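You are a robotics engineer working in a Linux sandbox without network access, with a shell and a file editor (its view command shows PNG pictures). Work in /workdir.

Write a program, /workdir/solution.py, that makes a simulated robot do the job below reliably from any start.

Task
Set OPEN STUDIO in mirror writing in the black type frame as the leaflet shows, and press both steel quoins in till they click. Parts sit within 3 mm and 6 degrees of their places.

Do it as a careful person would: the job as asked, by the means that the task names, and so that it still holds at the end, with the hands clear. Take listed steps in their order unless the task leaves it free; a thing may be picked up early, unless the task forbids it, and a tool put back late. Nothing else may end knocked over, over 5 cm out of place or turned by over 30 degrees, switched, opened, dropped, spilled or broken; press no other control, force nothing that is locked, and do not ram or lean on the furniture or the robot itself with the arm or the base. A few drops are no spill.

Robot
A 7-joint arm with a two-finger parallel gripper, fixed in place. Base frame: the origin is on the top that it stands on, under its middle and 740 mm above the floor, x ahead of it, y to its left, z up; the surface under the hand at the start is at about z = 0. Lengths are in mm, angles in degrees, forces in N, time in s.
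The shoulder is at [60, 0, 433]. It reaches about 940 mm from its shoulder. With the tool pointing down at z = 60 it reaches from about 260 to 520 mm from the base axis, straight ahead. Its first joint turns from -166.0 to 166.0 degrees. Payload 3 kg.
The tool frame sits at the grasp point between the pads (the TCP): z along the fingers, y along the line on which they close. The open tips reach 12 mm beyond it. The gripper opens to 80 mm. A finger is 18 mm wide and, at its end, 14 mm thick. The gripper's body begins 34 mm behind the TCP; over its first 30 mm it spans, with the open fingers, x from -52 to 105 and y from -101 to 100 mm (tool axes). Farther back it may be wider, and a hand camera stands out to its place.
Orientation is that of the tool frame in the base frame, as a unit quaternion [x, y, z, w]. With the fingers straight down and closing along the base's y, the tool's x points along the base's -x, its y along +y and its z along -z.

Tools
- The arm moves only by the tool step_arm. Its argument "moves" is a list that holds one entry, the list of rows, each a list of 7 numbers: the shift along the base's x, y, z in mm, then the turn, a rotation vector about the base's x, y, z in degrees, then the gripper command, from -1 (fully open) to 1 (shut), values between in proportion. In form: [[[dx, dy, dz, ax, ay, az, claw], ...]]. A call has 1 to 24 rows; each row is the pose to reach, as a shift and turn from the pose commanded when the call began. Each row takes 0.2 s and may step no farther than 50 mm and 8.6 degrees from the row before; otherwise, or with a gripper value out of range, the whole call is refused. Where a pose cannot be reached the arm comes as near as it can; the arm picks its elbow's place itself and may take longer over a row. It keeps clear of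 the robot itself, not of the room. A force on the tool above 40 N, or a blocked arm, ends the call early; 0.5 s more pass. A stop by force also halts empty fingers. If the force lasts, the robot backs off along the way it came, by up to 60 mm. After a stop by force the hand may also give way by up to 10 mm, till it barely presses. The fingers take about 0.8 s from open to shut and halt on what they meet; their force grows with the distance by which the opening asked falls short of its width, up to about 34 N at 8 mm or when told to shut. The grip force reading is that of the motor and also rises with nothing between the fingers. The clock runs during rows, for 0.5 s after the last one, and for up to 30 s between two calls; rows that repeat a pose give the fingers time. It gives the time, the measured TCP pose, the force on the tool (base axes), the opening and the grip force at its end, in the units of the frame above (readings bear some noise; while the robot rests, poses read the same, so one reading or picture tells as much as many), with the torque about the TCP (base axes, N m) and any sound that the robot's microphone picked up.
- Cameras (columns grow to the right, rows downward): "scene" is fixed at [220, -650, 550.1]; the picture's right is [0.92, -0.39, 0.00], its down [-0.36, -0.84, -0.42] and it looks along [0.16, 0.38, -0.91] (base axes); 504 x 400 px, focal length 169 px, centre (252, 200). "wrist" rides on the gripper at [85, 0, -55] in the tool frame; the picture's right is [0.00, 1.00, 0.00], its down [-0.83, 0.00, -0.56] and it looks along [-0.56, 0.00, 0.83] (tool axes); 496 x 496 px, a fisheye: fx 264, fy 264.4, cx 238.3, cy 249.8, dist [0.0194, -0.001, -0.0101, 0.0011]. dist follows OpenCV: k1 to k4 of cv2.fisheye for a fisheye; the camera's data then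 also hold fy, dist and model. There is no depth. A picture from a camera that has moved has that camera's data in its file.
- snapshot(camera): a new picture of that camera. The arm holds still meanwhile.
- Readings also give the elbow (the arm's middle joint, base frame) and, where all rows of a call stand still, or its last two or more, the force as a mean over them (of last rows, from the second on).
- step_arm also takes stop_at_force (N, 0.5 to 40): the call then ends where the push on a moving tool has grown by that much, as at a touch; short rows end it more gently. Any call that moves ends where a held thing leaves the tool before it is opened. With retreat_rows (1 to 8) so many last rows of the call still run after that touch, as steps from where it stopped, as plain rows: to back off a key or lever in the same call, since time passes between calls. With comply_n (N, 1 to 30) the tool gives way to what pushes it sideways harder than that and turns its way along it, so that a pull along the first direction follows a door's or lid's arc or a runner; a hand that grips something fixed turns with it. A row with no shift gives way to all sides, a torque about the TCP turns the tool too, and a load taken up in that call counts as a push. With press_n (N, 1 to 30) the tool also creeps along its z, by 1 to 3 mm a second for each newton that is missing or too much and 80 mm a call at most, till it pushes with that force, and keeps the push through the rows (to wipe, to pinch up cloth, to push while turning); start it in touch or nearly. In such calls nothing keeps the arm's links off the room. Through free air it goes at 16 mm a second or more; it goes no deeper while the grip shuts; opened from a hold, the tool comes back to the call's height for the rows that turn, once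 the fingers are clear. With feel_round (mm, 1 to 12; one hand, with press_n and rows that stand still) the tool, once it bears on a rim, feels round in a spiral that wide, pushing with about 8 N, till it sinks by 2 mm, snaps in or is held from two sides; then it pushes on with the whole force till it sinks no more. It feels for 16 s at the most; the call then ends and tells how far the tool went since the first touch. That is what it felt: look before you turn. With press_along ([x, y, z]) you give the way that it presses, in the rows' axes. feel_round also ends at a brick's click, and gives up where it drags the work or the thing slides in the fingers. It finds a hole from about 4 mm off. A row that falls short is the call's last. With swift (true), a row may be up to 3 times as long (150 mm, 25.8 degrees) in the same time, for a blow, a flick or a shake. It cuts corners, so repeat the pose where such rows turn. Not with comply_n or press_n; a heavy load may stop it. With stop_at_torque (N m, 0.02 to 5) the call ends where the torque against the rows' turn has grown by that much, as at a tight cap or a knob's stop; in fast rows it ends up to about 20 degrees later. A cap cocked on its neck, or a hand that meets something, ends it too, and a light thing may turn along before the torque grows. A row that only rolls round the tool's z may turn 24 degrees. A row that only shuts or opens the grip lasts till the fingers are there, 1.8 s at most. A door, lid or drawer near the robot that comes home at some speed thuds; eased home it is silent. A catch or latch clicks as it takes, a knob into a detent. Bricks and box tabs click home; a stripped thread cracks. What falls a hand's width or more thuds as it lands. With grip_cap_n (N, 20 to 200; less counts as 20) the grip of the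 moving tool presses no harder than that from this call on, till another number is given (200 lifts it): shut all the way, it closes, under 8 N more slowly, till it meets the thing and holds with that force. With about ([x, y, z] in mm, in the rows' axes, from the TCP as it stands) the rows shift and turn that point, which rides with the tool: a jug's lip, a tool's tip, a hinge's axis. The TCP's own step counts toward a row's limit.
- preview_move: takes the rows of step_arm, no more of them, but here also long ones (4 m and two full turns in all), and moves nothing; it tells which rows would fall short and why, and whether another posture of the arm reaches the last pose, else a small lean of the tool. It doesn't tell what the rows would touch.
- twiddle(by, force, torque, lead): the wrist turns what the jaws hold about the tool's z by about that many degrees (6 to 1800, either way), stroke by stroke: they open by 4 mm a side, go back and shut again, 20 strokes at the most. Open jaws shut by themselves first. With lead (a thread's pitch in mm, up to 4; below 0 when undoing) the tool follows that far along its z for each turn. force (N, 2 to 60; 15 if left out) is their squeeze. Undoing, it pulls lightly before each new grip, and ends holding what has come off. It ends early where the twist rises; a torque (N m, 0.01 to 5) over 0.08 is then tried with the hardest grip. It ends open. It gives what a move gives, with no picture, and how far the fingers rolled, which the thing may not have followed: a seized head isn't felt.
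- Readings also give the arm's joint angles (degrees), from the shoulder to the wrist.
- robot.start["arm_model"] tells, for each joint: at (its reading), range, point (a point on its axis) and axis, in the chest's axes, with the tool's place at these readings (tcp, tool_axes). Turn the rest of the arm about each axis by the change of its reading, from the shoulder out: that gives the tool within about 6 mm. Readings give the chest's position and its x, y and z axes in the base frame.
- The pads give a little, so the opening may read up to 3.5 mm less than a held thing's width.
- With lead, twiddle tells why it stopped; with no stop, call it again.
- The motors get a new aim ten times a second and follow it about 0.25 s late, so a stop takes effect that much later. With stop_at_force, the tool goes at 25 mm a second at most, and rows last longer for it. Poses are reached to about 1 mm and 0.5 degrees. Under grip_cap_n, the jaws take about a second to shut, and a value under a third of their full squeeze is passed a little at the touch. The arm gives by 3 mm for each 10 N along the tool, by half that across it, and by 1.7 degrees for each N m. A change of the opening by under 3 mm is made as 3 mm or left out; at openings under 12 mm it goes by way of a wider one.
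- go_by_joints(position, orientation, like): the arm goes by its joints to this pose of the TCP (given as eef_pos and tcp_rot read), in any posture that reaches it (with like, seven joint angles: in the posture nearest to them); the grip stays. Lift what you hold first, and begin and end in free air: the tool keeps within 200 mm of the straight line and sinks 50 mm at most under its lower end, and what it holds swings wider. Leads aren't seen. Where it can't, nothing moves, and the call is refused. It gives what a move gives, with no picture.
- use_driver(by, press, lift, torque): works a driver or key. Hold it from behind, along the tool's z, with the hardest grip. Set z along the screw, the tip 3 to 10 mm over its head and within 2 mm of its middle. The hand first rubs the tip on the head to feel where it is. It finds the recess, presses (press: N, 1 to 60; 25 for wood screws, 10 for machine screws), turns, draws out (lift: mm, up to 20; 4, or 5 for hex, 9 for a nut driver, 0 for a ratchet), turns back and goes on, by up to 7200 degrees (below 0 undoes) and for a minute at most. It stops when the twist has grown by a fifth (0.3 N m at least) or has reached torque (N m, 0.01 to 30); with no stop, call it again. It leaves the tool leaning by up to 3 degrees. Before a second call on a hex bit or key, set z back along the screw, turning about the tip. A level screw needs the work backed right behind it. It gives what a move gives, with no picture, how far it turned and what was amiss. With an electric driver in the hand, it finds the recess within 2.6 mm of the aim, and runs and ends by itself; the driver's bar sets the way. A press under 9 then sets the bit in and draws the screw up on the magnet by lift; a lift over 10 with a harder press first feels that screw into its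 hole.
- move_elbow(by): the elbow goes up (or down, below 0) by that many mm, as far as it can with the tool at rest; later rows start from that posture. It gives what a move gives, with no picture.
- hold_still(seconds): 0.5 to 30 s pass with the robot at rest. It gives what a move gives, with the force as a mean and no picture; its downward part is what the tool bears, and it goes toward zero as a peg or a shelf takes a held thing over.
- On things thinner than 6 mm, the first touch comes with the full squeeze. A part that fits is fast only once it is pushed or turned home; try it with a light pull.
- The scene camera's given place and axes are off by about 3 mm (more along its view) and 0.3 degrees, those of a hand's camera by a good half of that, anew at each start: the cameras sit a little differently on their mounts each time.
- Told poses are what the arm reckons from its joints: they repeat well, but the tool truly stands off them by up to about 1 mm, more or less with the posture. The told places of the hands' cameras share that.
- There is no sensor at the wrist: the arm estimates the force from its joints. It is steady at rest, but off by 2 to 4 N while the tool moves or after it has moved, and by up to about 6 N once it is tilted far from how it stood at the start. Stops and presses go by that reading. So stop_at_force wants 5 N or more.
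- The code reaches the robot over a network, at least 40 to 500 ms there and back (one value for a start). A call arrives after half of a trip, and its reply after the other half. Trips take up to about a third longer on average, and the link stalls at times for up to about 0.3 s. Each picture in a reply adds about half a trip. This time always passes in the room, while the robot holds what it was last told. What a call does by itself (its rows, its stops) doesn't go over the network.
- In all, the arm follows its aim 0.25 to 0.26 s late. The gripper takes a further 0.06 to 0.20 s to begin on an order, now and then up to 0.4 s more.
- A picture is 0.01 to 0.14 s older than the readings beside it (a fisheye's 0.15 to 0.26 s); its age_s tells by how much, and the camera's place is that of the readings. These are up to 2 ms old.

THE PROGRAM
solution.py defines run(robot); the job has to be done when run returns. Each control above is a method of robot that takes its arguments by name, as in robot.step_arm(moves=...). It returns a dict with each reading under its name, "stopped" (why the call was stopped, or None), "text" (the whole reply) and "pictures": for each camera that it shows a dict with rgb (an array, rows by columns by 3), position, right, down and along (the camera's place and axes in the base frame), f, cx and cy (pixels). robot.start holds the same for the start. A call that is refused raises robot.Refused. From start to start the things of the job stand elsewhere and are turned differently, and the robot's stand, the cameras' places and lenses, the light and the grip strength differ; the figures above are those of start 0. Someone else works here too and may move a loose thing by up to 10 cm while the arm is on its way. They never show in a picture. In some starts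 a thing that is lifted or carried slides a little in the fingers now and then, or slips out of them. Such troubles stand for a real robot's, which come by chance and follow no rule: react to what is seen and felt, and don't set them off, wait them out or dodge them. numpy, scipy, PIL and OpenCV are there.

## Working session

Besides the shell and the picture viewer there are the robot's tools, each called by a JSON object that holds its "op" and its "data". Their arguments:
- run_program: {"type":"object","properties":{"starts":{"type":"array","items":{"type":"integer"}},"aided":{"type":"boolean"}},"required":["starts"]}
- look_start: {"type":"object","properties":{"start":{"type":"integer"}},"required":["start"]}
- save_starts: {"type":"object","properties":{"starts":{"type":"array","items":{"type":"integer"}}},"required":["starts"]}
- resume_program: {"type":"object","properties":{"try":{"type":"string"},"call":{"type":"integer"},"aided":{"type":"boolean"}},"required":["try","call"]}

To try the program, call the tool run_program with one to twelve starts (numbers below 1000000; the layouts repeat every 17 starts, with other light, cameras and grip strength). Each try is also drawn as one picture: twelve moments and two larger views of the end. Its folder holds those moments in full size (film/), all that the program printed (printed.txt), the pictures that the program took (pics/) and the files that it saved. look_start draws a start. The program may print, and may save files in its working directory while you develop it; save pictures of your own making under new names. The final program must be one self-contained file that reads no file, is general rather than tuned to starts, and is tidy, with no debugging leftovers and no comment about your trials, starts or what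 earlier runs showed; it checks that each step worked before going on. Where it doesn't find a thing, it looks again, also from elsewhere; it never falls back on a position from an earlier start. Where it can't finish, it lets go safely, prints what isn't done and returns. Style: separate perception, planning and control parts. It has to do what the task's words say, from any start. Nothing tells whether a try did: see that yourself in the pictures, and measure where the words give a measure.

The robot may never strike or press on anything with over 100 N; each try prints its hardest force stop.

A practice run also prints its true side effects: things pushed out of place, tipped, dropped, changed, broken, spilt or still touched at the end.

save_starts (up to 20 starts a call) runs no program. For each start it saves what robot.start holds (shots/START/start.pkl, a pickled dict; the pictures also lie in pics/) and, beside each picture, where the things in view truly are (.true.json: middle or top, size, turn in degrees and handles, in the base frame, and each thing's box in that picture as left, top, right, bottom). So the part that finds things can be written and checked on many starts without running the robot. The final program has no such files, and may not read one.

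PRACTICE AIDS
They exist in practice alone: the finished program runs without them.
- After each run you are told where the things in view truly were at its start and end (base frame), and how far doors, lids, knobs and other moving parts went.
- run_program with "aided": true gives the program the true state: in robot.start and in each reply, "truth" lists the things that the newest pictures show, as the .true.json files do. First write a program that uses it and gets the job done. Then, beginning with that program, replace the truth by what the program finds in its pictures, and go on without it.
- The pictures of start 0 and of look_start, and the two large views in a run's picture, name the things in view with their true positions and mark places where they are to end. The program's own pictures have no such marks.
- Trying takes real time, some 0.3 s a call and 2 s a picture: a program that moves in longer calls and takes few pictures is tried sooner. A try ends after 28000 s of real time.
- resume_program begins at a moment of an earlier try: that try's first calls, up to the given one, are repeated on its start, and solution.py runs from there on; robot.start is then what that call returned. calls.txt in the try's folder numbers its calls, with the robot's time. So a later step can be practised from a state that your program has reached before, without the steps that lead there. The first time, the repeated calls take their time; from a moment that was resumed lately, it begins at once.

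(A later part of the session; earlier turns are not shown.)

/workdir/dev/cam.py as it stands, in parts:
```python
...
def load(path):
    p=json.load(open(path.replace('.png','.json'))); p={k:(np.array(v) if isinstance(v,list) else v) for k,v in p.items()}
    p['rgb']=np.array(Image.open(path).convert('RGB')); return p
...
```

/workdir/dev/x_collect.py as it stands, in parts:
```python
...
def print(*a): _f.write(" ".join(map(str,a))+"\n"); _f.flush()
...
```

{"op": "run_program", "data": {"starts": [200,201,202,203,204,205,207,210,212,213,215,216], "aided": false}}

```text
start 200: the program ran to its end; ended at 808 s after 563 calls; force stops 0; side effects: none; picture: runs/026_start200/film.png
truly, at the start (base frame, mm): type frame middle [448.0, 335.0, 9.0], turned 84.0 degrees; leaf block middle [280.0, 315.0, 17.0], turned 0.0 degrees; letter o block middle [200.0, 315.0, 17.0], turned -1.0 degrees; letter p block middle [178.0, 257.0, 17.0], turned 5.0 degrees; letter e block middle [280.0, 395.0, 17.0], turned 4.0 degrees; letter n block middle [200.0, 395.0, 17.0], turned -5.0 degrees; leaf block middle [640.0, 230.0, 17.0], turned 0.0 degrees; letter s block middle [280.0, 235.0, 17.0], turned 4.0 degrees; letter t block middle [120.0, 315.0, 17.0], turned -4.0 degrees; letter u block middle [788.0, 239.0, 17.0], turned 55.0 degrees; letter d block middle [120.0, 395.0, 17.0], turned 1.0 degrees; letter i block middle [96.0, 230.0, 17.0], turned 124.0 degrees; letter o block middle [722.0, 135.0, 12.0], turned 105.0 degrees; narrow spacer bar middle [705.0, 295.0, 13.0], turned 0.0 degrees; wide spacer bar middle [705.0, 345.0, 13.0], turned 0.0 degrees; spring quoin middle [650.0, 400.0, 14.0], turned 0.0 degrees
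truly, at the end (base frame, mm): type frame middle [447.0, 337.0, 9.0], turned 84.0 degrees; leaf block middle [406.0, 411.0, 15.0], turned 84.0 degrees; letter o block middle [403.0, 383.0, 15.0], turned -96.0 degrees; letter p block middle [400.0, 355.0, 15.0], turned 84.0 degrees; letter e block middle [398.0, 331.0, 15.0], turned 84.0 degrees; letter n block middle [395.0, 304.0, 15.0], turned 84.0 degrees; leaf block middle [392.0, 275.0, 15.0], turned 84.0 degrees; letter s block middle [460.0, 402.0, 15.0], turned 84.0 degrees; letter t block middle [457.0, 377.0, 15.0], turned 84.0 degrees; letter u block middle [454.0, 350.0, 15.0], turned 84.0 degrees; letter d block middle [451.0, 321.0, 15.0], turned 84.0 degrees; letter i block middle [449.0, 298.0, 15.0], turned 84.0 degrees; letter o block middle [447.0, 275.0, 15.0], turned 84.0 degrees; narrow spacer bar middle [426.0, 340.0, 11.0], turned 84.0 degrees; wide spacer bar middle [482.0, 333.0, 11.0], turned 84.0 degrees; spring quoin middle [507.0, 370.0, 12.0], turned 84.0 degrees
OPEN STUDIO is set and both quoins have clicked.

start 201: the program ran to its end; ended at 1078 s after 694 calls; force stops 0; side effects: none; picture: runs/026_start201/film.png
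truly, at the start (base frame, mm): type frame middle [98.0, 534.0, 9.0], turned 44.0 degrees; leaf block middle [-25.0, 421.0, 17.0], turned 45.0 degrees; letter o block middle [-81.0, 364.0, 17.0], turned 44.0 degrees; letter p block middle [-6.0, 317.0, 17.0], turned 0.0 degrees; letter e block middle [-81.0, 477.0, 17.0], turned 49.0 degrees; letter n block middle [-138.0, 421.0, 17.0], turned 40.0 degrees; leaf block middle [290.0, 615.0, 17.0], turned 45.0 degrees; letter s block middle [32.0, 364.0, 17.0], turned 49.0 degrees; letter t block middle [-138.0, 308.0, 17.0], turned 41.0 degrees; letter u block middle [423.0, 629.0, 12.0], turned -67.0 degrees; letter d block middle [-194.0, 364.0, 17.0], turned 46.0 degrees; letter i block middle [-81.0, 251.0, 17.0], turned 40.0 degrees; letter o block middle [404.0, 730.0, 17.0], turned 163.0 degrees; narrow spacer bar middle [290.0, 707.0, 13.0], turned 45.0 degrees; wide spacer bar middle [255.0, 742.0, 13.0], turned 45.0 degrees; spring quoin middle [177.0, 742.0, 14.0], turned 45.0 degrees
truly, at the end (base frame, mm): type frame middle [98.0, 534.0, 9.0], turned 44.0 degrees; leaf block middle [115.0, 616.0, 15.0], turned 44.0 degrees; letter o block middle [95.0, 597.0, 15.0], turned 44.0 degrees; letter p block middle [74.0, 577.0, 15.0], turned 44.0 degrees; letter e block middle [57.0, 561.0, 15.0], turned 44.0 degrees; letter n block middle [37.0, 542.0, 15.0], turned 44.0 degrees; leaf block middle [17.0, 522.0, 15.0], turned 44.0 degrees; letter s block middle [150.0, 575.0, 15.0], turned 44.0 degrees; letter t block middle [132.0, 558.0, 15.0], turned 44.0 degrees; letter u block middle [113.0, 539.0, 15.0], turned 44.0 degrees; letter d block middle [91.0, 519.0, 15.0], turned 44.0 degrees; letter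 i block middle [75.0, 503.0, 15.0], turned 44.0 degrees; letter o block middle [58.0, 487.0, 15.0], turned -136.0 degrees; narrow spacer bar middle [84.0, 549.0, 11.0], turned 44.0 degrees; wide spacer bar middle [123.0, 509.0, 11.0], turned 44.0 degrees; spring quoin middle [109.0, 466.0, 12.0], turned -136.0 degrees
OPEN STUDIO is set and both quoins have clicked.

start 202: the program ran to its end; ended at 1045 s after 598 calls; force stops 1, the hardest at 40 N; side effects: none; picture: runs/026_start202/film.png
truly, at the start (base frame, mm): type frame middle [330.0, -83.0, 9.0], turned -88.0 degrees; leaf block middle [315.0, 120.0, 17.0], turned -90.0 degrees; letter o block middle [315.0, 200.0, 17.0], turned -91.0 degrees; letter p block middle [242.0, 234.0, 17.0], turned -79.0 degrees; letter e block middle [395.0, 120.0, 17.0], turned -86.0 degrees; letter n block middle [395.0, 200.0, 17.0], turned -95.0 degrees; leaf block middle [230.0, -240.0, 17.0], turned -90.0 degrees; letter s block middle [235.0, 120.0, 17.0], turned -86.0 degrees; letter t block middle [315.0, 280.0, 17.0], turned -94.0 degrees; letter u block middle [149.0, -314.0, 12.0], turned 75.0 degrees; letter d block middle [395.0, 280.0, 17.0], turned -89.0 degrees; letter i block middle [253.0, 184.0, 17.0], turned 131.0 degrees; letter o block middle [252.0, -422.0, 17.0], turned -158.0 degrees; narrow spacer bar middle [295.0, -305.0, 13.0], turned -90.0 degrees; wide spacer bar middle [345.0, -305.0, 13.0], turned -90.0 degrees; spring quoin middle [400.0, -250.0, 14.0], turned -90.0 degrees
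truly, at the end (base frame, mm): type frame middle [330.0, -83.0, 9.0], turned -88.0 degrees; leaf block middle [381.0, -150.0, 15.0], turned -88.0 degrees; letter o block middle [380.0, -123.0, 15.0], turned -88.0 degrees; letter p block middle [379.0, -94.0, 15.0], turned -88.0 degrees; letter e block middle [378.0, -70.0, 15.0], turned -88.0 degrees; letter n block middle [377.0, -43.0, 15.0], turned -88.0 degrees; leaf block middle [376.0, -14.0, 15.0], turned -88.0 degrees; letter s block middle [327.0, -150.0, 15.0], turned -88.0 degrees; letter t block middle [326.0, -124.0, 15.0], turned -88.0 degrees; letter u block middle [325.0, -97.0, 15.0], turned -88.0 degrees; letter d block middle [324.0, -68.0, 15.0], turned -88.0 degrees; letter i block middle [323.0, -45.0, 15.0], turned 92.0 degrees; letter o block middle [322.0, -22.0, 15.0], turned -88.0 degrees; narrow spacer bar middle [351.0, -82.0, 11.0], turned -88.0 degrees; wide spacer bar middle [295.0, -85.0, 11.0], turned -88.0 degrees; spring quoin middle [275.0, -124.0, 12.0], turned -88.0 degrees
OPEN STUDIO is set and both quoins have clicked.

start 203: the program ran to its end; ended at 962 s after 646 calls; force stops 0; side effects: none; picture: runs/026_start203/film.png
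truly, at the start (base frame, mm): type frame middle [525.0, -119.0, 9.0], turned 108.0 degrees; leaf block middle [421.0, 25.0, 17.0], turned -45.0 degrees; letter o block middle [364.0, 81.0, 17.0], turned -46.0 degrees; letter p block middle [308.0, 25.0, 17.0], turned -49.0 degrees; letter e block middle [477.0, 82.0, 17.0], turned -41.0 degrees; letter n block middle [421.0, 138.0, 17.0], turned -50.0 degrees; leaf block middle [615.0, -290.0, 17.0], turned -45.0 degrees; letter s block middle [364.0, -32.0, 17.0], turned -41.0 degrees; letter t block middle [308.0, 138.0, 17.0], turned -49.0 degrees; letter u block middle [564.0, -444.0, 12.0], turned -150.0 degrees; letter d block middle [364.0, 195.0, 17.0], turned -44.0 degrees; letter i block middle [240.0, 59.0, 17.0], turned -165.0 degrees; letter o block middle [692.0, -326.0, 17.0], turned -129.0 degrees; narrow spacer bar middle [707.0, -290.0, 13.0], turned -45.0 degrees; wide spacer bar middle [743.0, -254.0, 13.0], turned -45.0 degrees; spring quoin middle [743.0, -176.0, 14.0], turned -45.0 degrees
truly, at the end (base frame, mm): type frame middle [525.0, -118.0, 9.0], turned 108.0 degrees; leaf block middle [458.0, -68.0, 15.0], turned -72.0 degrees; letter o block middle [467.0, -94.0, 15.0], turned -72.0 degrees; letter p block middle [476.0, -121.0, 15.0], turned 108.0 degrees; letter e block middle [483.0, -144.0, 15.0], turned 108.0 degrees; letter n block middle [491.0, -170.0, 15.0], turned 108.0 degrees; leaf block middle [500.0, -197.0, 15.0], turned -72.0 degrees; letter s block middle [511.0, -53.0, 15.0], turned 108.0 degrees; letter t block middle [518.0, -78.0, 15.0], turned 108.0 degrees; letter u block middle [527.0, -103.0, 15.0], turned 108.0 degrees; letter d block middle [536.0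, -131.0, 15.0], turned 108.0 degrees; letter i block middle [543.0, -153.0, 15.0], turned 108.0 degrees; letter o block middle [550.0, -176.0, 15.0], turned -72.0 degrees; narrow spacer bar middle [505.0, -125.0, 11.0], turned -72.0 degrees; wide spacer bar middle [558.0, -107.0, 11.0], turned -72.0 degrees; spring quoin middle [567.0, -64.0, 12.0], turned -72.0 degrees
OPEN STUDIO is set and both quoins have clicked.

start 204: the program ran to its end; ended at 839 s after 564 calls; force stops 0; side effects: none; picture: runs/026_start204/film.png
truly, at the start (base frame, mm): type frame middle [311.0, -456.0, 9.0], turned -89.0 degrees; leaf block middle [321.0, -280.0, 17.0], turned -90.0 degrees; letter o block middle [321.0, -200.0, 17.0], turned -91.0 degrees; letter p block middle [241.0, -201.0, 17.0], turned -94.0 degrees; letter e block middle [401.0, -280.0, 17.0], turned -86.0 degrees; letter n block middle [401.0, -200.0, 17.0], turned -95.0 degrees; leaf block middle [230.0, -640.0, 17.0], turned -90.0 degrees; letter s block middle [241.0, -281.0, 17.0], turned -86.0 degrees; letter t block middle [321.0, -120.0, 17.0], turned -94.0 degrees; letter u block middle [105.0, -710.0, 12.0], turned 114.0 degrees; letter d block middle [401.0, -120.0, 17.0], turned -89.0 degrees; letter i block middle [165.0, -210.0, 12.0], turned 157.0 degrees; letter o block middle [230.0, -760.0, 17.0], turned -91.0 degrees; narrow spacer bar middle [295.0, -705.0, 13.0], turned -90.0 degrees; wide spacer bar middle [345.0, -705.0, 13.0], turned -90.0 degrees; spring quoin middle [400.0, -650.0, 14.0], turned -90.0 degrees
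truly, at the end (base frame, mm): type frame middle [313.0, -455.0, 9.0], turned -89.0 degrees; leaf block middle [362.0, -523.0, 15.0], turned -89.0 degrees; letter o block middle [361.0, -496.0, 15.0], turned -89.0 degrees; letter p block middle [361.0, -467.0, 15.0], turned -89.0 degrees; letter e block middle [360.0, -444.0, 15.0], turned -89.0 degrees; letter n block middle [360.0, -416.0, 15.0], turned -89.0 degrees; leaf block middle [359.0, -387.0, 15.0], turned -89.0 degrees; letter s block middle [308.0, -522.0, 15.0], turned -89.0 degrees; letter t block middle [307.0, -496.0, 15.0], turned -89.0 degrees; letter u block middle [307.0, -470.0, 15.0], turned -89.0 degrees; letter d block middle [306.0, -440.0, 15.0], turned -89.0 degrees; letter i block middle [306.0, -418.0, 15.0], turned 91.0 degrees; letter o block middle [305.0, -394.0, 15.0], turned -89.0 degrees; narrow spacer bar middle [334.0, -455.0, 11.0], turned -89.0 degrees; wide spacer bar middle [278.0, -456.0, 11.0], turned -89.0 degrees; spring quoin middle [257.0, -496.0, 12.0], turned -89.0 degrees
OPEN STUDIO is set and both quoins have clicked.

start 205: the program ran to its end; ended at 837 s after 568 calls; force stops 0; side effects: none; picture: runs/026_start205/film.png
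truly, at the start (base frame, mm): type frame middle [457.0, 306.0, 9.0], turned 61.0 degrees; leaf block middle [280.0, 315.0, 17.0], turned 0.0 degrees; letter o block middle [200.0, 315.0, 17.0], turned -1.0 degrees; letter p block middle [200.0, 235.0, 17.0], turned -4.0 degrees; letter e block middle [280.0, 395.0, 17.0], turned 4.0 degrees; letter n block middle [200.0, 395.0, 17.0], turned -5.0 degrees; leaf block middle [643.0, 233.0, 17.0], turned 1.0 degrees; letter s block middle [280.0, 235.0, 17.0], turned 4.0 degrees; letter t block middle [120.0, 315.0, 17.0], turned -4.0 degrees; letter u block middle [703.0, 234.0, 17.0], turned 2.0 degrees; letter d block middle [120.0, 395.0, 17.0], turned 1.0 degrees; letter i block middle [96.0, 254.0, 17.0], turned 55.0 degrees; letter o block middle [743.0, 142.0, 12.0], turned 101.0 degrees; narrow spacer bar middle [706.0, 299.0, 13.0], turned 1.0 degrees; wide spacer bar middle [705.0, 349.0, 13.0], turned 1.0 degrees; spring quoin middle [649.0, 403.0, 14.0], turned 1.0 degrees
truly, at the end (base frame, mm): type frame middle [457.0, 306.0, 9.0], turned 61.0 degrees; leaf block middle [449.0, 389.0, 15.0], turned 61.0 degrees; letter o block middle [435.0, 365.0, 15.0], turned 61.0 degrees; letter p block middle [421.0, 340.0, 15.0], turned 61.0 degrees; letter e block middle [410.0, 319.0, 15.0], turned 61.0 degrees; letter n block middle [397.0, 295.0, 15.0], turned 61.0 degrees; leaf block middle [383.0, 269.0, 15.0], turned 61.0 degrees; letter s block middle [495.0, 361.0, 15.0], turned 61.0 degrees; letter t block middle [482.0, 338.0, 15.0], turned 61.0 degrees; letter u block middle [469.0, 315.0, 15.0], turned 61.0 degrees; letter d block middle [455.0, 289.0, 15.0], turned 61.0 degrees; letter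 i block middle [444.0, 269.0, 15.0], turned -119.0 degrees; letter o block middle [433.0, 249.0, 15.0], turned 61.0 degrees; narrow spacer bar middle [439.0, 316.0, 11.0], turned 61.0 degrees; wide spacer bar middle [488.0, 289.0, 11.0], turned 61.0 degrees; spring quoin middle [526.0, 313.0, 12.0], turned 61.0 degrees
OPEN STUDIO is set and both quoins have clicked.

start 207: the program ran to its end; ended at 728 s after 501 calls; force stops 0; side effects: none; picture: runs/026_start207/film.png
truly, at the start (base frame, mm): type frame middle [355.0, -54.0, 9.0], turned -92.0 degrees; leaf block middle [328.0, 117.0, 17.0], turned -89.0 degrees; letter o block middle [326.0, 197.0, 17.0], turned -90.0 degrees; letter p block middle [246.0, 195.0, 17.0], turned -92.0 degrees; letter e block middle [408.0, 119.0, 17.0], turned -85.0 degrees; letter n block middle [406.0, 199.0, 17.0], turned -93.0 degrees; leaf block middle [217.0, -242.0, 17.0], turned -87.0 degrees; letter s block middle [248.0, 115.0, 17.0], turned -85.0 degrees; letter t block middle [324.0, 277.0, 17.0], turned -93.0 degrees; letter u block middle [221.0, -302.0, 17.0], turned -86.0 degrees; letter d block middle [404.0, 279.0, 17.0], turned -87.0 degrees; letter o block middle [243.0, -357.0, 17.0], turned -16.0 degrees; narrow spacer bar middle [286.0, -304.0, 13.0], turned -87.0 degrees; wide spacer bar middle [336.0, -301.0, 13.0], turned -87.0 degrees; spring quoin middle [388.0, -243.0, 14.0], turned -87.0 degrees; spring quoin middle [393.0, -332.0, 14.0], turned -87.0 degrees
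truly, at the end (base frame, mm): type frame middle [355.0, -54.0, 9.0], turned -92.0 degrees; leaf block middle [401.0, -124.0, 15.0], turned -92.0 degrees; letter o block middle [401.0, -97.0, 15.0], turned -92.0 degrees; letter p block middle [402.0, -68.0, 15.0], turned -92.0 degrees; letter e block middle [403.0, -44.0, 15.0], turned -92.0 degrees; letter n block middle [404.0, -17.0, 15.0], turned -92.0 degrees; leaf block middle [405.0, 12.0, 15.0], turned -92.0 degrees; letter s block middle [347.0, -120.0, 15.0], turned -92.0 degrees; letter t block middle [348.0, -94.0, 15.0], turned -92.0 degrees; letter u block middle [348.0, -67.0, 15.0], turned -92.0 degrees; letter d block middle [349.0, -38.0, 15.0], turned -92.0 degrees; letter i block middle [350.0, -15.0, 15.0], turned 88.0 degrees; letter o block middle [351.0, 8.0, 15.0], turned 88.0 degrees; narrow spacer bar middle [376.0, -54.0, 11.0], turned -92.0 degrees; wide spacer bar middle [320.0, -53.0, 11.0], turned -92.0 degrees; spring quoin middle [297.0, -91.0, 12.0], turned -92.0 degrees
OPEN STUDIO is set and both quoins have clicked.

start 210: the program ran to its end; ended at 957 s after 568 calls; force stops 0; side effects: none; picture: runs/026_start210/film.png
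truly, at the start (base frame, mm): type frame middle [473.0, 308.0, 9.0], turned -79.0 degrees; leaf block middle [289.0, 330.0, 17.0], turned 3.0 degrees; letter o block middle [209.0, 325.0, 17.0], turned 2.0 degrees; letter p block middle [178.0, 265.0, 17.0], turned -15.0 degrees; letter e block middle [285.0, 409.0, 17.0], turned 7.0 degrees; letter n block middle [205.0, 405.0, 17.0], turned -2.0 degrees; leaf block middle [640.0, 230.0, 17.0], turned 0.0 degrees; letter s block middle [293.0, 250.0, 17.0], turned 7.0 degrees; letter t block middle [129.0, 321.0, 17.0], turned -1.0 degrees; letter u block middle [700.0, 230.0, 17.0], turned 1.0 degrees; letter d block middle [125.0, 401.0, 17.0], turned 4.0 degrees; letter i block middle [108.0, 233.0, 17.0], turned -81.0 degrees; letter o block middle [728.0, 120.0, 12.0], turned 72.0 degrees; narrow spacer bar middle [705.0, 295.0, 13.0], turned 0.0 degrees; wide spacer bar middle [705.0, 345.0, 13.0], turned 0.0 degrees; spring quoin middle [650.0, 400.0, 14.0], turned 0.0 degrees
truly, at the end (base frame, mm): type frame middle [473.0, 308.0, 9.0], turned -79.0 degrees; leaf block middle [533.0, 249.0, 15.0], turned -79.0 degrees; letter o block middle [528.0, 276.0, 15.0], turned -79.0 degrees; letter p block middle [522.0, 305.0, 15.0], turned -79.0 degrees; letter e block middle [518.0, 328.0, 15.0], turned -79.0 degrees; letter n block middle [513.0, 355.0, 15.0], turned -79.0 degrees; leaf block middle [508.0, 383.0, 15.0], turned 101.0 degrees; letter s block middle [479.0, 242.0, 15.0], turned -79.0 degrees; letter t block middle [474.0, 267.0, 15.0], turned -79.0 degrees; letter u block middle [469.0, 293.0, 15.0], turned -79.0 degrees; letter d block middle [464.0, 322.0, 15.0], turned -79.0 degrees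; letter i block middle [460.0, 344.0, 15.0], turned 101.0 degrees; letter o block middle [456.0, 367.0, 15.0], turned 101.0 degrees; narrow spacer bar middle [494.0, 311.0, 11.0], turned 101.0 degrees; wide spacer bar middle [438.0, 301.0, 11.0], turned 101.0 degrees; spring quoin middle [424.0, 259.0, 12.0], turned -80.0 degrees
OPEN STUDIO is set and both quoins have clicked.

start 212: the program ran to its end; ended at 886 s after 552 calls; force stops 1, the hardest at 40 N; side effects: none; picture: runs/026_start212/film.png
truly, at the start (base frame, mm): type frame middle [333.0, -152.0, 9.0], turned -87.0 degrees; leaf block middle [316.0, 12.0, 17.0], turned -94.0 degrees; letter o block middle [322.0, 92.0, 17.0], turned -95.0 degrees; letter p block middle [231.0, 120.0, 17.0], turned 75.0 degrees; letter e block middle [396.0, 6.0, 17.0], turned -90.0 degrees; letter n block middle [402.0, 86.0, 17.0], turned -99.0 degrees; leaf block middle [230.0, -340.0, 17.0], turned -90.0 degrees; letter s block middle [237.0, 17.0, 17.0], turned -90.0 degrees; letter t block middle [328.0, 171.0, 17.0], turned -98.0 degrees; letter u block middle [104.0, -406.0, 12.0], turned -141.0 degrees; letter d block middle [407.0, 166.0, 17.0], turned -93.0 degrees; letter i block middle [271.0, 178.0, 17.0], turned -87.0 degrees; letter o block middle [254.0, -523.0, 17.0], turned -51.0 degrees; narrow spacer bar middle [295.0, -405.0, 13.0], turned -90.0 degrees; wide spacer bar middle [345.0, -405.0, 13.0], turned -90.0 degrees; spring quoin middle [400.0, -350.0, 14.0], turned -90.0 degrees
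truly, at the end (base frame, mm): type frame middle [334.0, -152.0, 9.0], turned -87.0 degrees; leaf block middle [385.0, -218.0, 15.0], turned -87.0 degrees; letter o block middle [384.0, -190.0, 15.0], turned -87.0 degrees; letter p block middle [382.0, -161.0, 15.0], turned -87.0 degrees; letter e block middle [381.0, -138.0, 15.0], turned -87.0 degrees; letter n block middle [379.0, -110.0, 15.0], turned -87.0 degrees; leaf block middle [378.0, -82.0, 15.0], turned -87.0 degrees; letter s block middle [331.0, -218.0, 15.0], turned -87.0 degrees; letter t block middle [330.0, -193.0, 15.0], turned -87.0 degrees; letter u block middle [328.0, -166.0, 15.0], turned -87.0 degrees; letter d block middle [327.0, -137.0, 15.0], turned -87.0 degrees; letter i block middle [325.0, -114.0, 15.0], turned -87.0 degrees; letter o block middle [324.0, -91.0, 15.0], turned -87.0 degrees; narrow spacer bar middle [355.0, -151.0, 11.0], turned -87.0 degrees; wide spacer bar middle [299.0, -154.0, 11.0], turned -87.0 degrees; spring quoin middle [279.0, -194.0, 12.0], turned -87.0 degrees
OPEN STUDIO is set and both quoins have clicked.

start 213: the program ran to its end; ended at 848 s after 517 calls; force stops 0; side effects: none; picture: runs/026_start213/film.png
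truly, at the start (base frame, mm): type frame middle [451.0, -36.0, 9.0], turned 49.0 degrees; leaf block middle [350.0, 96.0, 17.0], turned -45.0 degrees; letter o block middle [293.0, 152.0, 17.0], turned -46.0 degrees; letter p block middle [244.0, 83.0, 17.0], turned 176.0 degrees; letter e block middle [407.0, 152.0, 17.0], turned -41.0 degrees; letter n block middle [350.0, 209.0, 17.0], turned -50.0 degrees; leaf block middle [545.0, -219.0, 17.0], turned -45.0 degrees; letter s block middle [293.0, 39.0, 17.0], turned -41.0 degrees; letter t block middle [237.0, 209.0, 17.0], turned -49.0 degrees; letter u block middle [526.0, -339.0, 12.0], turned 21.0 degrees; letter d block middle [293.0, 265.0, 17.0], turned -44.0 degrees; letter i block middle [211.0, 140.0, 17.0], turned 26.0 degrees; letter o block middle [660.0, -307.0, 17.0], turned -97.0 degrees; narrow spacer bar middle [636.0, -219.0, 13.0], turned -45.0 degrees; wide spacer bar middle [672.0, -184.0, 13.0], turned -45.0 degrees; spring quoin middle [672.0, -106.0, 14.0], turned -45.0 degrees
truly, at the end (base frame, mm): type frame middle [450.0, -36.0, 9.0], turned 49.0 degrees; leaf block middle [459.0, 47.0, 15.0], turned -131.0 degrees; letter o block middle [441.0, 26.0, 15.0], turned -131.0 degrees; letter p block middle [422.0, 5.0, 15.0], turned 49.0 degrees; letter e block middle [407.0, -13.0, 15.0], turned 49.0 degrees; letter n block middle [389.0, -34.0, 15.0], turned 49.0 degrees; leaf block middle [370.0, -56.0, 15.0], turned 49.0 degrees; letter s block middle [498.0, 10.0, 15.0], turned 49.0 degrees; letter t block middle [482.0, -10.0, 15.0], turned 49.0 degrees; letter u block middle [464.0, -30.0, 15.0], turned 49.0 degrees; letter d block middle [445.0, -52.0, 15.0], turned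 49.0 degrees; letter i block middle [430.0, -69.0, 15.0], turned -131.0 degrees; letter o block middle [415.0, -87.0, 15.0], turned -131.0 degrees; narrow spacer bar middle [434.0, -23.0, 11.0], turned 49.0 degrees; wide spacer bar middle [477.0, -59.0, 11.0], turned 49.0 degrees; spring quoin middle [519.0, -44.0, 12.0], turned -131.0 degrees
OPEN STUDIO is set and both quoins have clicked.

start 215: the program ran to its end; ended at 812 s after 553 calls; force stops 0; side effects: none; picture: runs/026_start215/film.png
truly, at the start (base frame, mm): type frame middle [274.0, 198.0, 9.0], turned 60.0 degrees; leaf block middle [138.0, 308.0, 17.0], turned -45.0 degrees; letter o block middle [81.0, 364.0, 17.0], turned -46.0 degrees; letter p block middle [25.0, 308.0, 17.0], turned -49.0 degrees; letter e block middle [194.0, 364.0, 17.0], turned -41.0 degrees; letter n block middle [138.0, 421.0, 17.0], turned -50.0 degrees; leaf block middle [332.0, -7.0, 17.0], turned -45.0 degrees; letter s block middle [81.0, 251.0, 17.0], turned -41.0 degrees; letter t block middle [25.0, 421.0, 17.0], turned -49.0 degrees; letter u block middle [313.0, -113.0, 12.0], turned -71.0 degrees; letter d block middle [81.0, 477.0, 17.0], turned -44.0 degrees; letter i block middle [-38.0, 339.0, 17.0], turned 24.0 degrees; letter o block middle [459.0, -108.0, 17.0], turned 69.0 degrees; narrow spacer bar middle [424.0, -7.0, 13.0], turned -45.0 degrees; wide spacer bar middle [460.0, 28.0, 13.0], turned -45.0 degrees; spring quoin middle [460.0, 106.0, 14.0], turned -45.0 degrees
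truly, at the end (base frame, mm): type frame middle [273.0, 199.0, 9.0], turned 60.0 degrees; leaf block middle [266.0, 282.0, 15.0], turned -120.0 degrees; letter o block middle [253.0, 259.0, 15.0], turned -120.0 degrees; letter p block middle [238.0, 233.0, 15.0], turned 60.0 degrees; letter e block middle [226.0, 213.0, 15.0], turned 60.0 degrees; letter n block middle [213.0, 189.0, 15.0], turned 60.0 degrees; leaf block middle [198.0, 163.0, 15.0], turned 60.0 degrees; letter s block middle [312.0, 253.0, 15.0], turned 60.0 degrees; letter t block middle [299.0, 231.0, 15.0], turned 60.0 degrees; letter u block middle [286.0, 208.0, 15.0], turned 60.0 degrees; letter d block middle [271.0, 182.0, 15.0], turned 60.0 degrees; letter i block middle [260.0, 163.0, 15.0], turned -120.0 degrees; letter o block middle [248.0, 142.0, 15.0], turned 60.0 degrees; narrow spacer bar middle [255.0, 209.0, 11.0], turned 60.0 degrees; wide spacer bar middle [304.0, 181.0, 11.0], turned 60.0 degrees; spring quoin middle [342.0, 204.0, 12.0], turned 60.0 degrees
OPEN STUDIO is set and both quoins have clicked.

start 216: the program ran to its end; ended at 777 s after 516 calls; force stops 0; side effects: none; picture: runs/026_start216/film.png
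truly, at the start (base frame, mm): type frame middle [458.0, -45.0, 9.0], turned 35.0 degrees; leaf block middle [357.0, 93.0, 17.0], turned -49.0 degrees; letter o block middle [304.0, 153.0, 17.0], turned -50.0 degrees; letter p block middle [255.0, 77.0, 17.0], turned -74.0 degrees; letter e block middle [417.0, 145.0, 17.0], turned -45.0 degrees; letter n block middle [364.0, 205.0, 17.0], turned -54.0 degrees; leaf block middle [530.0, -220.0, 17.0], turned -48.0 degrees; letter s block middle [297.0, 40.0, 17.0], turned -45.0 degrees; letter t block middle [251.0, 213.0, 17.0], turned -53.0 degrees; letter u block middle [554.0, -370.0, 12.0], turned -125.0 degrees; letter d block middle [311.0, 266.0, 17.0], turned -48.0 degrees; letter i block middle [200.0, 169.0, 17.0], turned -77.0 degrees; letter o block middle [639.0, -340.0, 17.0], turned -132.0 degrees; narrow spacer bar middle [622.0, -225.0, 13.0], turned -48.0 degrees; wide spacer bar middle [660.0, -192.0, 13.0], turned -48.0 degrees; spring quoin middle [664.0, -114.0, 14.0], turned -48.0 degrees
truly, at the end (base frame, mm): type frame middle [457.0, -45.0, 9.0], turned 35.0 degrees; leaf block middle [486.0, 34.0, 15.0], turned -145.0 degrees; letter o block middle [463.0, 18.0, 15.0], turned -145.0 degrees; letter p block middle [439.0, 2.0, 15.0], turned 35.0 degrees; letter e block middle [420.0, -12.0, 15.0], turned 35.0 degrees; letter n block middle [398.0, -27.0, 15.0], turned 35.0 degrees; leaf block middle [374.0, -44.0, 15.0], turned 35.0 degrees; letter s block middle [514.0, -12.0, 15.0], turned 35.0 degrees; letter t block middle [493.0, -27.0, 15.0], turned 35.0 degrees; letter u block middle [471.0, -42.0, 15.0], turned 35.0 degrees; letter d block middle [447.0, -59.0, 15.0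], turned 35.0 degrees; letter i block middle [429.0, -72.0, 15.0], turned -145.0 degrees; letter o block middle [410.0, -85.0, 15.0], turned -145.0 degrees; narrow spacer bar middle [445.0, -27.0, 11.0], turned 35.0 degrees; wide spacer bar middle [476.0, -74.0, 11.0], turned 35.0 degrees; spring quoin middle [521.0, -69.0, 12.0], turned 35.0 degrees
OPEN STUDIO is set and both quoins have clicked.
```

```bash
cd /workdir; python3 dev/sum.py runs/026_* | sed 's/OPEN STUDIO is set and both quoins have clicked.//; s/[0-9]*:press_in  {.heard.: .snap.}[^;]*;*//g; s/TROUBLE the //g' | cut -c1-560; grep -c go_by_joints runs/026_*/dev.txt | cut -c15- | tr '\n' ' '
```

```text
## 026_start200 L13 808s 
   45:FORGET leaf (280.2,315.5,5.3|-1.1); 45:leaf part was not where it had been; 491:FORGET N (395.7,301.6,3.0|84.1); 508:SLID quoin (-0.2,3.2,-2.3|-0.0,-0.1,0.0) 0.93;  539:quoin part met something in the frame; 543:FRAMEMOVED (0.6,1.4,0.0|0.0); 
## 026_start201 L14 1078s 
   56:FRAMEMOVED (0.5,0.8,0.0|0.5); 170:N part met something in the frame; 174:SLID N (-0.2,0.1,-3.8|-0.0,0.3,-0.0) 0.90; 294:SLID T (-1.3,-0.6,-2.3|-0.2,-0.1,-0.1) 0.96; 494:FORGET I (75.5,503.3,2.9|43.6); 520:SLID quoin (-0.1,4.4,-0.1|-7.2,-0.0,0.0) 0.88; 539:go  1: the held thing left the tool; the commanded pose is now the measured on; 539:FORGET quoin (182.3,543.5,41.2|-164.3); 540:quoin part slipped out; 572:quoin part met something in the frame; 601:SLID quoin (0.2,-2.2,0.1|0.2,0.1,-0.0) 0.83;  
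## 026_start202 L15 1045s 
   162:FRAMEMOVED (-1.7,-0.3,-0.0|0.1); 169:FRAMEMOVED (1.6,0.2,-0.0|-0.2);  590:lower  {'heard': 'snap'}  11: GUARD  
## 026_start203 L16 962s 
   37:FORGET I (622.4,-194.4,0.0|108.4); 149:SLID E (-2.9,0.3,-0.4|-0.1,2.7,-0.1) 0.81; 336:SLID T (-2.3,0.2,0.0|0.0,0.0,0.0) 0.72;  574:quoin part met something in the frame; 602:quoin part met something in the frame; 
## 026_start204 L0 838s 
   85:FORGET O (320.9,-199.5,5.3|88.8); 85:O part was not where it had been; 199:SLID N (-2.3,-0.8,-0.0|0.1,0.0,0.2) 0.90; 341:SLID U (-2.6,-0.5,0.1|-0.0,0.0,0.0) 0.81; 474:SLID wide spacer (-0.2,-0.4,0.1|0.0,0.1,0.0) 0.58; 502:quoin part met something in the frame;  544:SLID quoin (-0.8,2.2,-1.0|2.4,-0.1,0.0) 0.98; 
## 026_start205 L1 837s 
   167:SLID N (0.1,0.2,-3.2|0.1,0.6,0.0) 0.81; 300:go  7: the held thing left the tool; the commanded pose is now the measured on; 300:FORGET T (327.7,333.6,41.6|15.2); 301:T part slipped out; 461:SLID O (-0.4,-0.1,-3.1|-0.0,-1.7,-0.0) 0.70; 520:SLID quoin (0.1,2.4,-0.5|2.4,0.1,-0.1) 1.00;  
## 026_start207 L3 728s 
   228:SLID narrow spacer (2.2,0.5,-1.3|0.0,-1.6,0.3) 0.91; 233:FRAMEMOVED (-0.0,-0.1,0.0|0.5); 466:SLID quoin (-0.1,2.0,-1.1|1.9,-0.0,-0.0) 0.97;  493:lower  {'heard': 'snap'}  11: GUARD  
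## 026_start210 L6 957s 
    
## 026_start212 L8 886s 
   232:FORGET wide spacer (344.2,-460.7,5.3|89.7); 239:SLID narrow spacer (1.8,-1.0,-0.1|0.1,-1.0,-0.4) 0.89; 284:SLID S (-0.1,-1.0,0.1|0.0,0.0,-0.1) 0.44; 428:FORGET I (325.3,-114.0,3.0|-86.1); 428:FORGET D (325.9,-136.7,3.0|-87.1); 483:SLID wide spacer (0.3,-0.2,0.2|0.0,-0.2,-0.2) 0.60;  
## 026_start213 L9 848s 
   71:FRAMEMOVED (1.2,-0.0,0.0|-0.1); 461:SLID quoin (-0.1,2.5,-1.4|2.7,-0.0,0.1) 0.96; 464:quoin part met something in the frame; 469:FRAMEMOVED (-0.0,-1.3,0.0|0.1);  
## 026_start215 L11 812s 
   47:FRAMEMOVED (1.4,-0.7,-0.0|-0.1);  
## 026_start216 L12 777s 
   47:SLID leaf (2.1,-0.7,0.2|0.0,0.1,-0.0) 0.95; 309:FRAMEMOVED (1.1,-0.5,0.0|0.1); 470:FRAMEMOVED (-0.3,1.7,0.0|-0.1); 470:SLID quoin (1.5,-2.5,-0.1|0.0,0.0,-0.0) 0.89;  
200/dev.txt:0 201/dev.txt:0 202/dev.txt:3 203/dev.txt:0 204/dev.txt:0 205/dev.txt:1 207/dev.txt:0 210/dev.txt:1 212/dev.txt:0 213/dev.txt:0 215/dev.txt:1 216/dev.txt:0 
```

View /workdir/runs/026_start203/film.png

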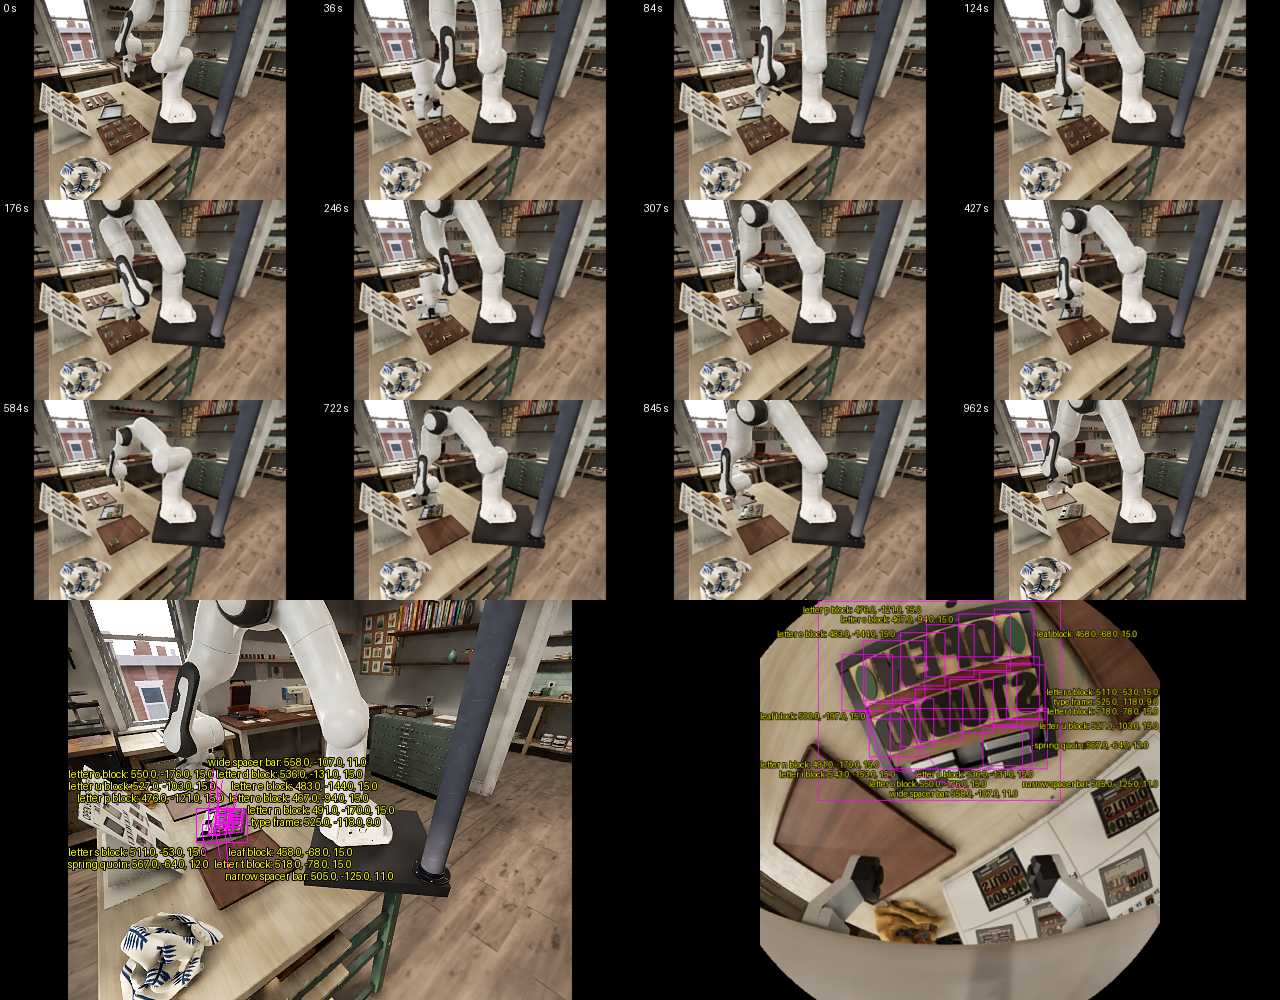

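```bash
cd /workdir && g(){ awk -v a=$2 -v b=$3 '$1 ~ /^[0-9]+$/ {n=$1} n>=a && n<=b' runs/$1/dev.txt | grep -v "PREVIEW\|move_elbow" | sed 's/\[.*\]$//' | cut -c1-125; echo; }; g 026_start200 534 556;  g 026_start203 570 582; g 026_start213 460 474
```

```text
534  773s go F-38.8,-58.1,62.9 f -0.3,1.9,-2.3 w 45.6   
536  snap 80 inspect_frame/hover_over
   held quoin (-1.0,-1.0,0.1|0.2,-0.0,0.0) 0.84
537  775s land F-38.2,-57.9,54.3 f 1.0,3.8,-1.3 w 45.6   
538  778s lower F-38.4,-58.2,28.7 f 1.9,2.5,-2.0 w 45.6 STOP stopped in row 11: GUARD  
539  779s rise F-38.4,-58.5,54.4 f -0.9,4.3,-2.9 w 45.6   
TROUBLE the quoin part met something in the frame
541  780s go F-37.9,-57.9,63.1 f 2.1,4.6,-1.7 w 45.6   
543  snap 81 inspect_frame/hover_over
   FRAMEMOVED (0.6,1.4,0.0|0.0)
   held quoin (-0.7,-0.9,0.1|0.2,-0.0,0.0) 0.82
544  783s land F-38.1,-57.9,54.3 f 1.7,1.0,-2.9 w 45.6   
545  786s lower F-37.7,-59.0,27.0 f 1.4,2.8,1.2 w 45.6 STOP stopped in row 11: GUARD  
546  787s let_go F-37.7,-59.0,27.0 f 1.4,3.9,-0.7 w 51.4   
547  789s rise F-37.4,-58.7,71.9 f 0.8,3.2,0.0 w 51.4   
548  snap 82 inspect_frame/verify
   review quF(-39.4,-56.2,3.0|0.5)
549  790s press_in F-38.1,-59.3,71.7 f 0.8,3.3,0.1 w 0.0   
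551  792s go F-39.9,-56.4,62.0 f 0.3,2.1,-1.1 w 0.0   
552  794s press_in F-39.8,-56.6,36.6 f 2.3,3.5,-1.0 w 0.0   
553  796s press_in F-39.2,-56.9,34.7 f 0.8,2.1,-0.8 w 0.0 STOP stopped in row 10: GUARD  
554  798s press_in F-39.5,-55.5,36.5 f 1.2,1.6,-1.9 w 0.0   
555  800s press_in F-39.7,-55.7,33.3 f -0.5,4.4,3.8 w 0.0 STOP stopped in row 11: GUARD EXTRA {'heard': 'snap'} 
556  801s press_in F-39.4,-56.2,36.6 f 0.5,2.7,-0.5 w 0.0   

570  862s go F-38.5,-54.1,62.8 f 1.5,-0.0,-1.7 w 45.5   
571  snap 85 inspect_frame/hover_over
   held quoin (-0.8,0.3,0.5|-2.0,-0.0,0.0) 0.85
572  863s land F-38.7,-55.1,53.2 f 1.7,-0.8,-0.7 w 45.5   
573  866s lower F-38.6,-54.6,37.9 f 1.3,-0.8,0.3 w 45.5 STOP stopped in row 8: GUARD  
574  867s rise F-38.5,-55.3,53.4 f 0.9,0.9,-2.0 w 45.5   
TROUBLE the quoin part met something in the frame
576  868s go F-38.8,-54.8,62.7 f -0.2,0.7,-2.1 w 45.5   
577  snap 86 inspect_frame/hover_over
   held quoin (-0.0,-0.2,0.0|0.0,-0.0,-0.0) 0.85
578  870s land F-38.3,-55.8,53.4 f 0.3,-0.6,0.3 w 45.5   
579  872s lower F-39.4,-54.6,36.9 f 0.8,0.7,0.6 w 45.5 STOP stopped in row 7: GUARD  
580  873s rise F-38.8,-55.9,53.5 f 1.4,0.1,-1.4 w 45.5   
582  875s go 712.5,-223.1,65.3 f -1.3,1.1,-1.7 w 45.5   

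461  snap 68 inspect_frame/hover_over
   SLID quoin (-0.1,2.5,-1.4|2.7,-0.0,0.1) 0.96
462  762s land F38.5,-58.8,52.9 f -0.4,-0.3,-1.0 w 45.2   
463  764s lower F39.4,-57.5,33.6 f 0.9,1.7,1.3 w 45.2 STOP stopped in row 9: GUARD  
464  766s rise F38.7,-58.6,53.7 f 1.1,-1.8,-1.4 w 45.2   
TROUBLE the quoin part met something in the frame
466  771s go F39.0,-55.6,60.2 f -0.1,0.0,-2.6 w 45.2   
467  773s go F38.0,-54.5,62.5 f 0.3,0.5,-0.6 w 45.2   
469  snap 69 inspect_frame/hover_over
   FRAMEMOVED (-0.0,-1.3,0.0|0.1)
   held quoin (-0.0,1.4,-0.2|0.1,0.1,0.0) 0.97
470  776s land F37.9,-55.6,53.7 f 0.3,-0.0,-1.3 w 45.2   
471  779s lower F38.6,-55.8,25.1 f 3.0,-2.1,-0.5 w 45.2   
472  780s let_go F38.2,-55.5,24.8 f 0.6,-0.2,0.1 w 51.2   
473  782s rise F38.3,-55.0,69.9 f 0.6,1.0,-1.7 w 51.2   
474  snap 70 inspect_frame/verify
   review quF(38.9,-57.4,3.2|-0.0)
```

```bash
cd /workdir && g(){ awk -v a=$2 -v b=$3 '$1 ~ /^[0-9]+$/ {n=$1} n>=a && n<=b' runs/$1/dev.txt | grep -v "PREVIEW\|move_elbow" | sed 's/\[[-0-9, ]*\]$//; s/ f [^ ]* w / w /' | cut -c1-125; echo; }; g 026_start201 515 556;  g 026_start205 296 312
```

```text
515  801s take 177.3,742.5,24.8 w 59.8   
516  803s take 177.3,742.6,25.0 w 45.5   
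517  805s take 177.6,742.1,63.1 w 45.5   
519  808s go F38.9,-56.1,61.2 w 45.5   
520  snap 73 inspect_frame/hover_over
   SLID quoin (-0.1,4.4,-0.1|-7.2,-0.0,0.0) 0.88
522  812s go 273.5,664.9,62.6 w 45.5   
523  816s lower 273.2,665.6,26.3 w 45.5 STOP stopped in row 14: GUARD  
524  817s let_go 273.2,665.6,26.3 w 51.4   
525  819s rise 273.3,665.3,71.1 w 51.4   
526  snap 74 verify/let_go
   review qu(-0.0,-4.3,0.0|0.2)
527  820s approach 273.2,665.3,70.8 w 59.5   
529  826s go 272.1,666.9,70.5 w 59.5   
530  828s go 272.1,666.7,69.8 w 59.5   
532  snap 75 approach/_approach
   review qu(-0.1,-0.3,0.0|-1.1)
   grip quoin lean 0 drag 0 skew 0 axis 0 h 20
533  831s take 272.2,666.7,54.0 w 59.5   
534  833s take 271.8,667.3,24.8 w 59.5   
535  835s take 271.9,667.2,24.7 w 45.5   
536  838s take 272.0,666.6,63.1 w 45.5   
538  843s go F68.6,-51.1,61.9 w 46.2   
539  843s go F66.4,-51.2,60.7 w 0.0 STOP stopped in row 1: the held thing left the tool; the commanded pose is now the measur
   FORGET quoin (182.3,543.5,41.2|-164.3)
540  845s rise F66.1,-51.1,105.6 w 0.0   
TROUBLE the quoin part slipped out
541  847s approach F66.2,-51.0,105.5 w 53.2   
543  852s go 229.2,751.5,80.1 w 53.2   
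544  854s go 240.7,802.6,72.5 w 53.2   
546  snap 76 approach/_approach
   review qu(1.0,0.2,0.0|0.3)
   grip quoin lean 30 drag 0 skew 32 axis 1 h 23
547  858s take 241.6,803.7,57.5 w 53.2   
548  860s take 241.4,803.7,28.6 w 53.2   
549  862s take 241.4,803.8,28.8 w 23.4   
550  864s take 241.3,803.3,66.2 w 23.4   
552  866s go 247.9,730.2,67.3 w 23.4   
553  869s lower 247.0,731.2,28.3 w 23.4   
554  871s let_go 246.9,731.2,28.2 w 29.7   
555  872s rise 246.9,730.5,73.2 w 29.7   
556  snap 77 verify/let_go
   review qu(-0.5,0.2,0.0|0.9)

296  443s take 165.1,342.4,20.8 w 56.2   
297  444s take 165.1,342.5,20.9 w 42.1   
298  447s take 164.5,342.4,58.5 w 42.1   
300  449s go 327.8,333.8,57.2 w 0.0 STOP stopped in row 7: the held thing left the tool; the commanded pose is now the measur
   FORGET T (327.7,333.6,41.6|15.2)
301  450s rise 327.6,333.5,102.5 w 0.0   
TROUBLE the T part slipped out
302  452s find 327.6,333.5,102.4 w 79.9   
304  454s go F-20.1,53.9,160.0 w 79.9   
305  snap 46 visit/search_at
   review NF(-38.6,47.7,3.0|0.0) EF(-11.1,47.7,3.0|0.0) PF(12.5,47.7,3.0|0.0)
   discover missing 
306  456s approach F-20.1,54.1,159.7 w 56.2   
308  458s go 267.4,337.1,65.3 w 56.2   
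309  snap 47 approach/_approach
   review T(-0.0,-0.1,0.0|0.1)
   grip T lean 0 drag 0 skew 0 axis 1 h 16
310  460s take 268.0,337.3,50.1 w 56.2   
311  462s take 267.6,337.4,20.7 w 56.2   
312  464s take 267.2,337.3,20.7 w 42.1   
```

```bash
cd /workdir && g(){ awk -v a=$2 -v b=$3 '$1 ~ /^[0-9]+$/ {n=$1} n>=a && n<=b' runs/$1/dev.txt | grep -v "PREVIEW\|move_elbow\| go \| rise \| approach " | sed 's/\[[-0-9, ]*\]$//; s/ f [^ ]* w / w /' | cut -c1-105; echo; }; g 026_start201 566 694 | grep -v "take\|let_go" | head -70; python3 - <<'E'
import pickle,numpy as np
from PIL import Image
L=pickle.load(open('/workdir/runs/026_start201/log.pkl','rb'))
ims=[l['pic']['rgb'] for l in L if 566<=l['n']<=625][:6]
print([l['n'] for l in L if 566<=l['n']<=625][:6])
Image.fromarray(np.vstack([np.hstack([i[60:380,60:440] for i in ims[k:k+3]]) for k in (0,3)])).save('/workdir/v/a.png')
E
```

```text
569  snap 79 inspect_frame/hover_over
   held quoin (0.3,-0.8,0.2|0.2,-0.0,0.0) 0.86
570  895s land F39.7,-55.1,56.8 w 45.5   
571  896s lower F39.1,-55.1,57.0 w 45.5 STOP stopped in row 3: GUARD  
TROUBLE the quoin part met something in the frame
576  snap 80 inspect_frame/hover_over
   held quoin (-0.0,0.1,0.1|0.1,-0.0,0.1) 0.80
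577  901s land F38.8,-54.3,55.7 w 45.5   
578  902s lower F39.6,-53.5,56.1 w 45.5 STOP stopped in row 2: GUARD  
583  911s lower 289.1,648.9,24.9 w 45.5   
   review qu(-0.2,0.2,0.0|0.4)
592  snap 82 approach/_approach
   review qu(-0.8,0.4,0.0|0.1)
   grip quoin lean 0 drag 0 skew 0 axis 0 h 20
601  snap 83 inspect_frame/hover_over
   SLID quoin (0.2,-2.2,0.1|0.2,0.1,-0.0) 0.83
602  942s land F38.5,-54.5,51.4 w 45.5   
603  945s lower F38.4,-54.9,23.7 w 45.5   
606  snap 84 inspect_frame/verify
   review wiF(0.0,-34.7,3.0|-0.0) quF(39.0,-56.4,3.0|-0.2)
607  950s press_in F38.2,-54.6,67.0 w 0.0   
611  956s press_in F39.3,-57.0,36.5 w 0.0   
612  958s press_in F39.7,-56.5,34.7 w 0.0 STOP stopped in row 8: GUARD EXTRA {'heard': 'snap'} 
613  959s press_in F38.4,-56.0,36.8 w 0.0   
615  snap 85 inspect_frame/verify
   review wiF(0.0,-34.7,3.0|-0.0) quF(39.1,-57.4,3.0|0.1)
== place 15 quoin (-38.8,-55.7,3.0|0.0)
616  963s find F38.0,-56.6,82.0 w 79.4   
620  snap 86 visit/search_at
   review wiF(0.0,-34.7,3.0|-0.0) EF(-11.1,47.8,3.0|-0.0) TF(40.5,-5.9,3.0|-0.0) UF(14.0,-5.9,3.0|-0.0) P
   discover missing ['quoin']
623  snap 87 visit/search_at
   review quF(38.8,-55.6,3.0|0.0)
   discover missing 
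629  snap 88 approach/_approach
   review qu(-2.1,-3.0,0.0|8.6)
633  snap 89 approach/_approach
   review qu(0.1,0.4,0.0|-0.4)
   grip quoin lean 0 drag 6 skew 0 axis 1 h 16
640  998s lower 289.7,648.7,20.9 w 24.1   
   review qu(-1.0,-1.4,0.0|-0.1)
648  snap 91 approach/_approach
   review qu(1.0,-0.2,0.0|-0.0)
   grip quoin lean 0 drag 0 skew 0 axis 0 h 20
656  snap 92 inspect_frame/hover_over
   SLID quoin (0.0,4.9,1.0|-7.4,-0.1,0.1) 0.89
659  1029s lower 4.4,353.1,25.5 w 45.5 STOP stopped in row 14: GUARD  
   review qu(0.1,-5.3,0.0|-0.5)
666  snap 94 approach/_approach
   review qu(-0.2,-0.1,0.0|0.1)
   grip quoin lean 15 drag 0 skew 0 axis 0 h 22
673  snap 95 inspect_frame/hover_over
   held quoin (-0.2,0.3,0.1|0.1,-0.0,0.0) 0.93
674  1048s land F-38.1,-54.5,54.1 w 45.5   
675  1051s lower F-38.6,-54.9,27.0 w 45.5 STOP stopped in row 11: GUARD  
678  snap 96 inspect_frame/verify
   review wiF(0.0,-34.7,3.0|-0.0) quF(-38.8,-55.9,3.0|0.0)
679  1056s press_in F-38.7,-55.2,71.6 w 0.0   
682  1060s press_in F-38.6,-55.9,36.8 w 0.0   
683  1063s press_in F-38.5,-55.8,35.6 w 0.0 STOP stopped in row 8: GUARD  
684  1064s press_in F-39.3,-55.4,36.3 w 0.0   
685  1066s press_in F-39.2,-55.7,34.1 w 0.0 STOP stopped in row 10: GUARD EXTRA {'heard': 'snap'} 
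686  1068s press_in F-38.6,-56.5,36.9 w 0.0   
688  snap 97 inspect_frame/verify
   review wiF(0.0,-34.7,3.0|-0.0) quF(-38.9,-57.2,3.0|-0.2)
689  1072s set_forme F-38.7,-57.1,81.6 w 80.1   
693  snap 98 visit/search_at
   review NF(-38.7,47.7,3.0|-0.0) leF(-67.9,47.8,3.0|-0.0) EF(-11.1,47.8,3.0|-0.0)
   discover missing 
END wi(0.0,-34.7,3.0|-0.0) na(-0.0,21.0,3.0|-0.0) N(-38.7,47.7,3.0|-0.0) le(68.7,47.7,3.0|-0.0) T(40.5,-5
[569, 576, 586, 592, 601, 606]
```

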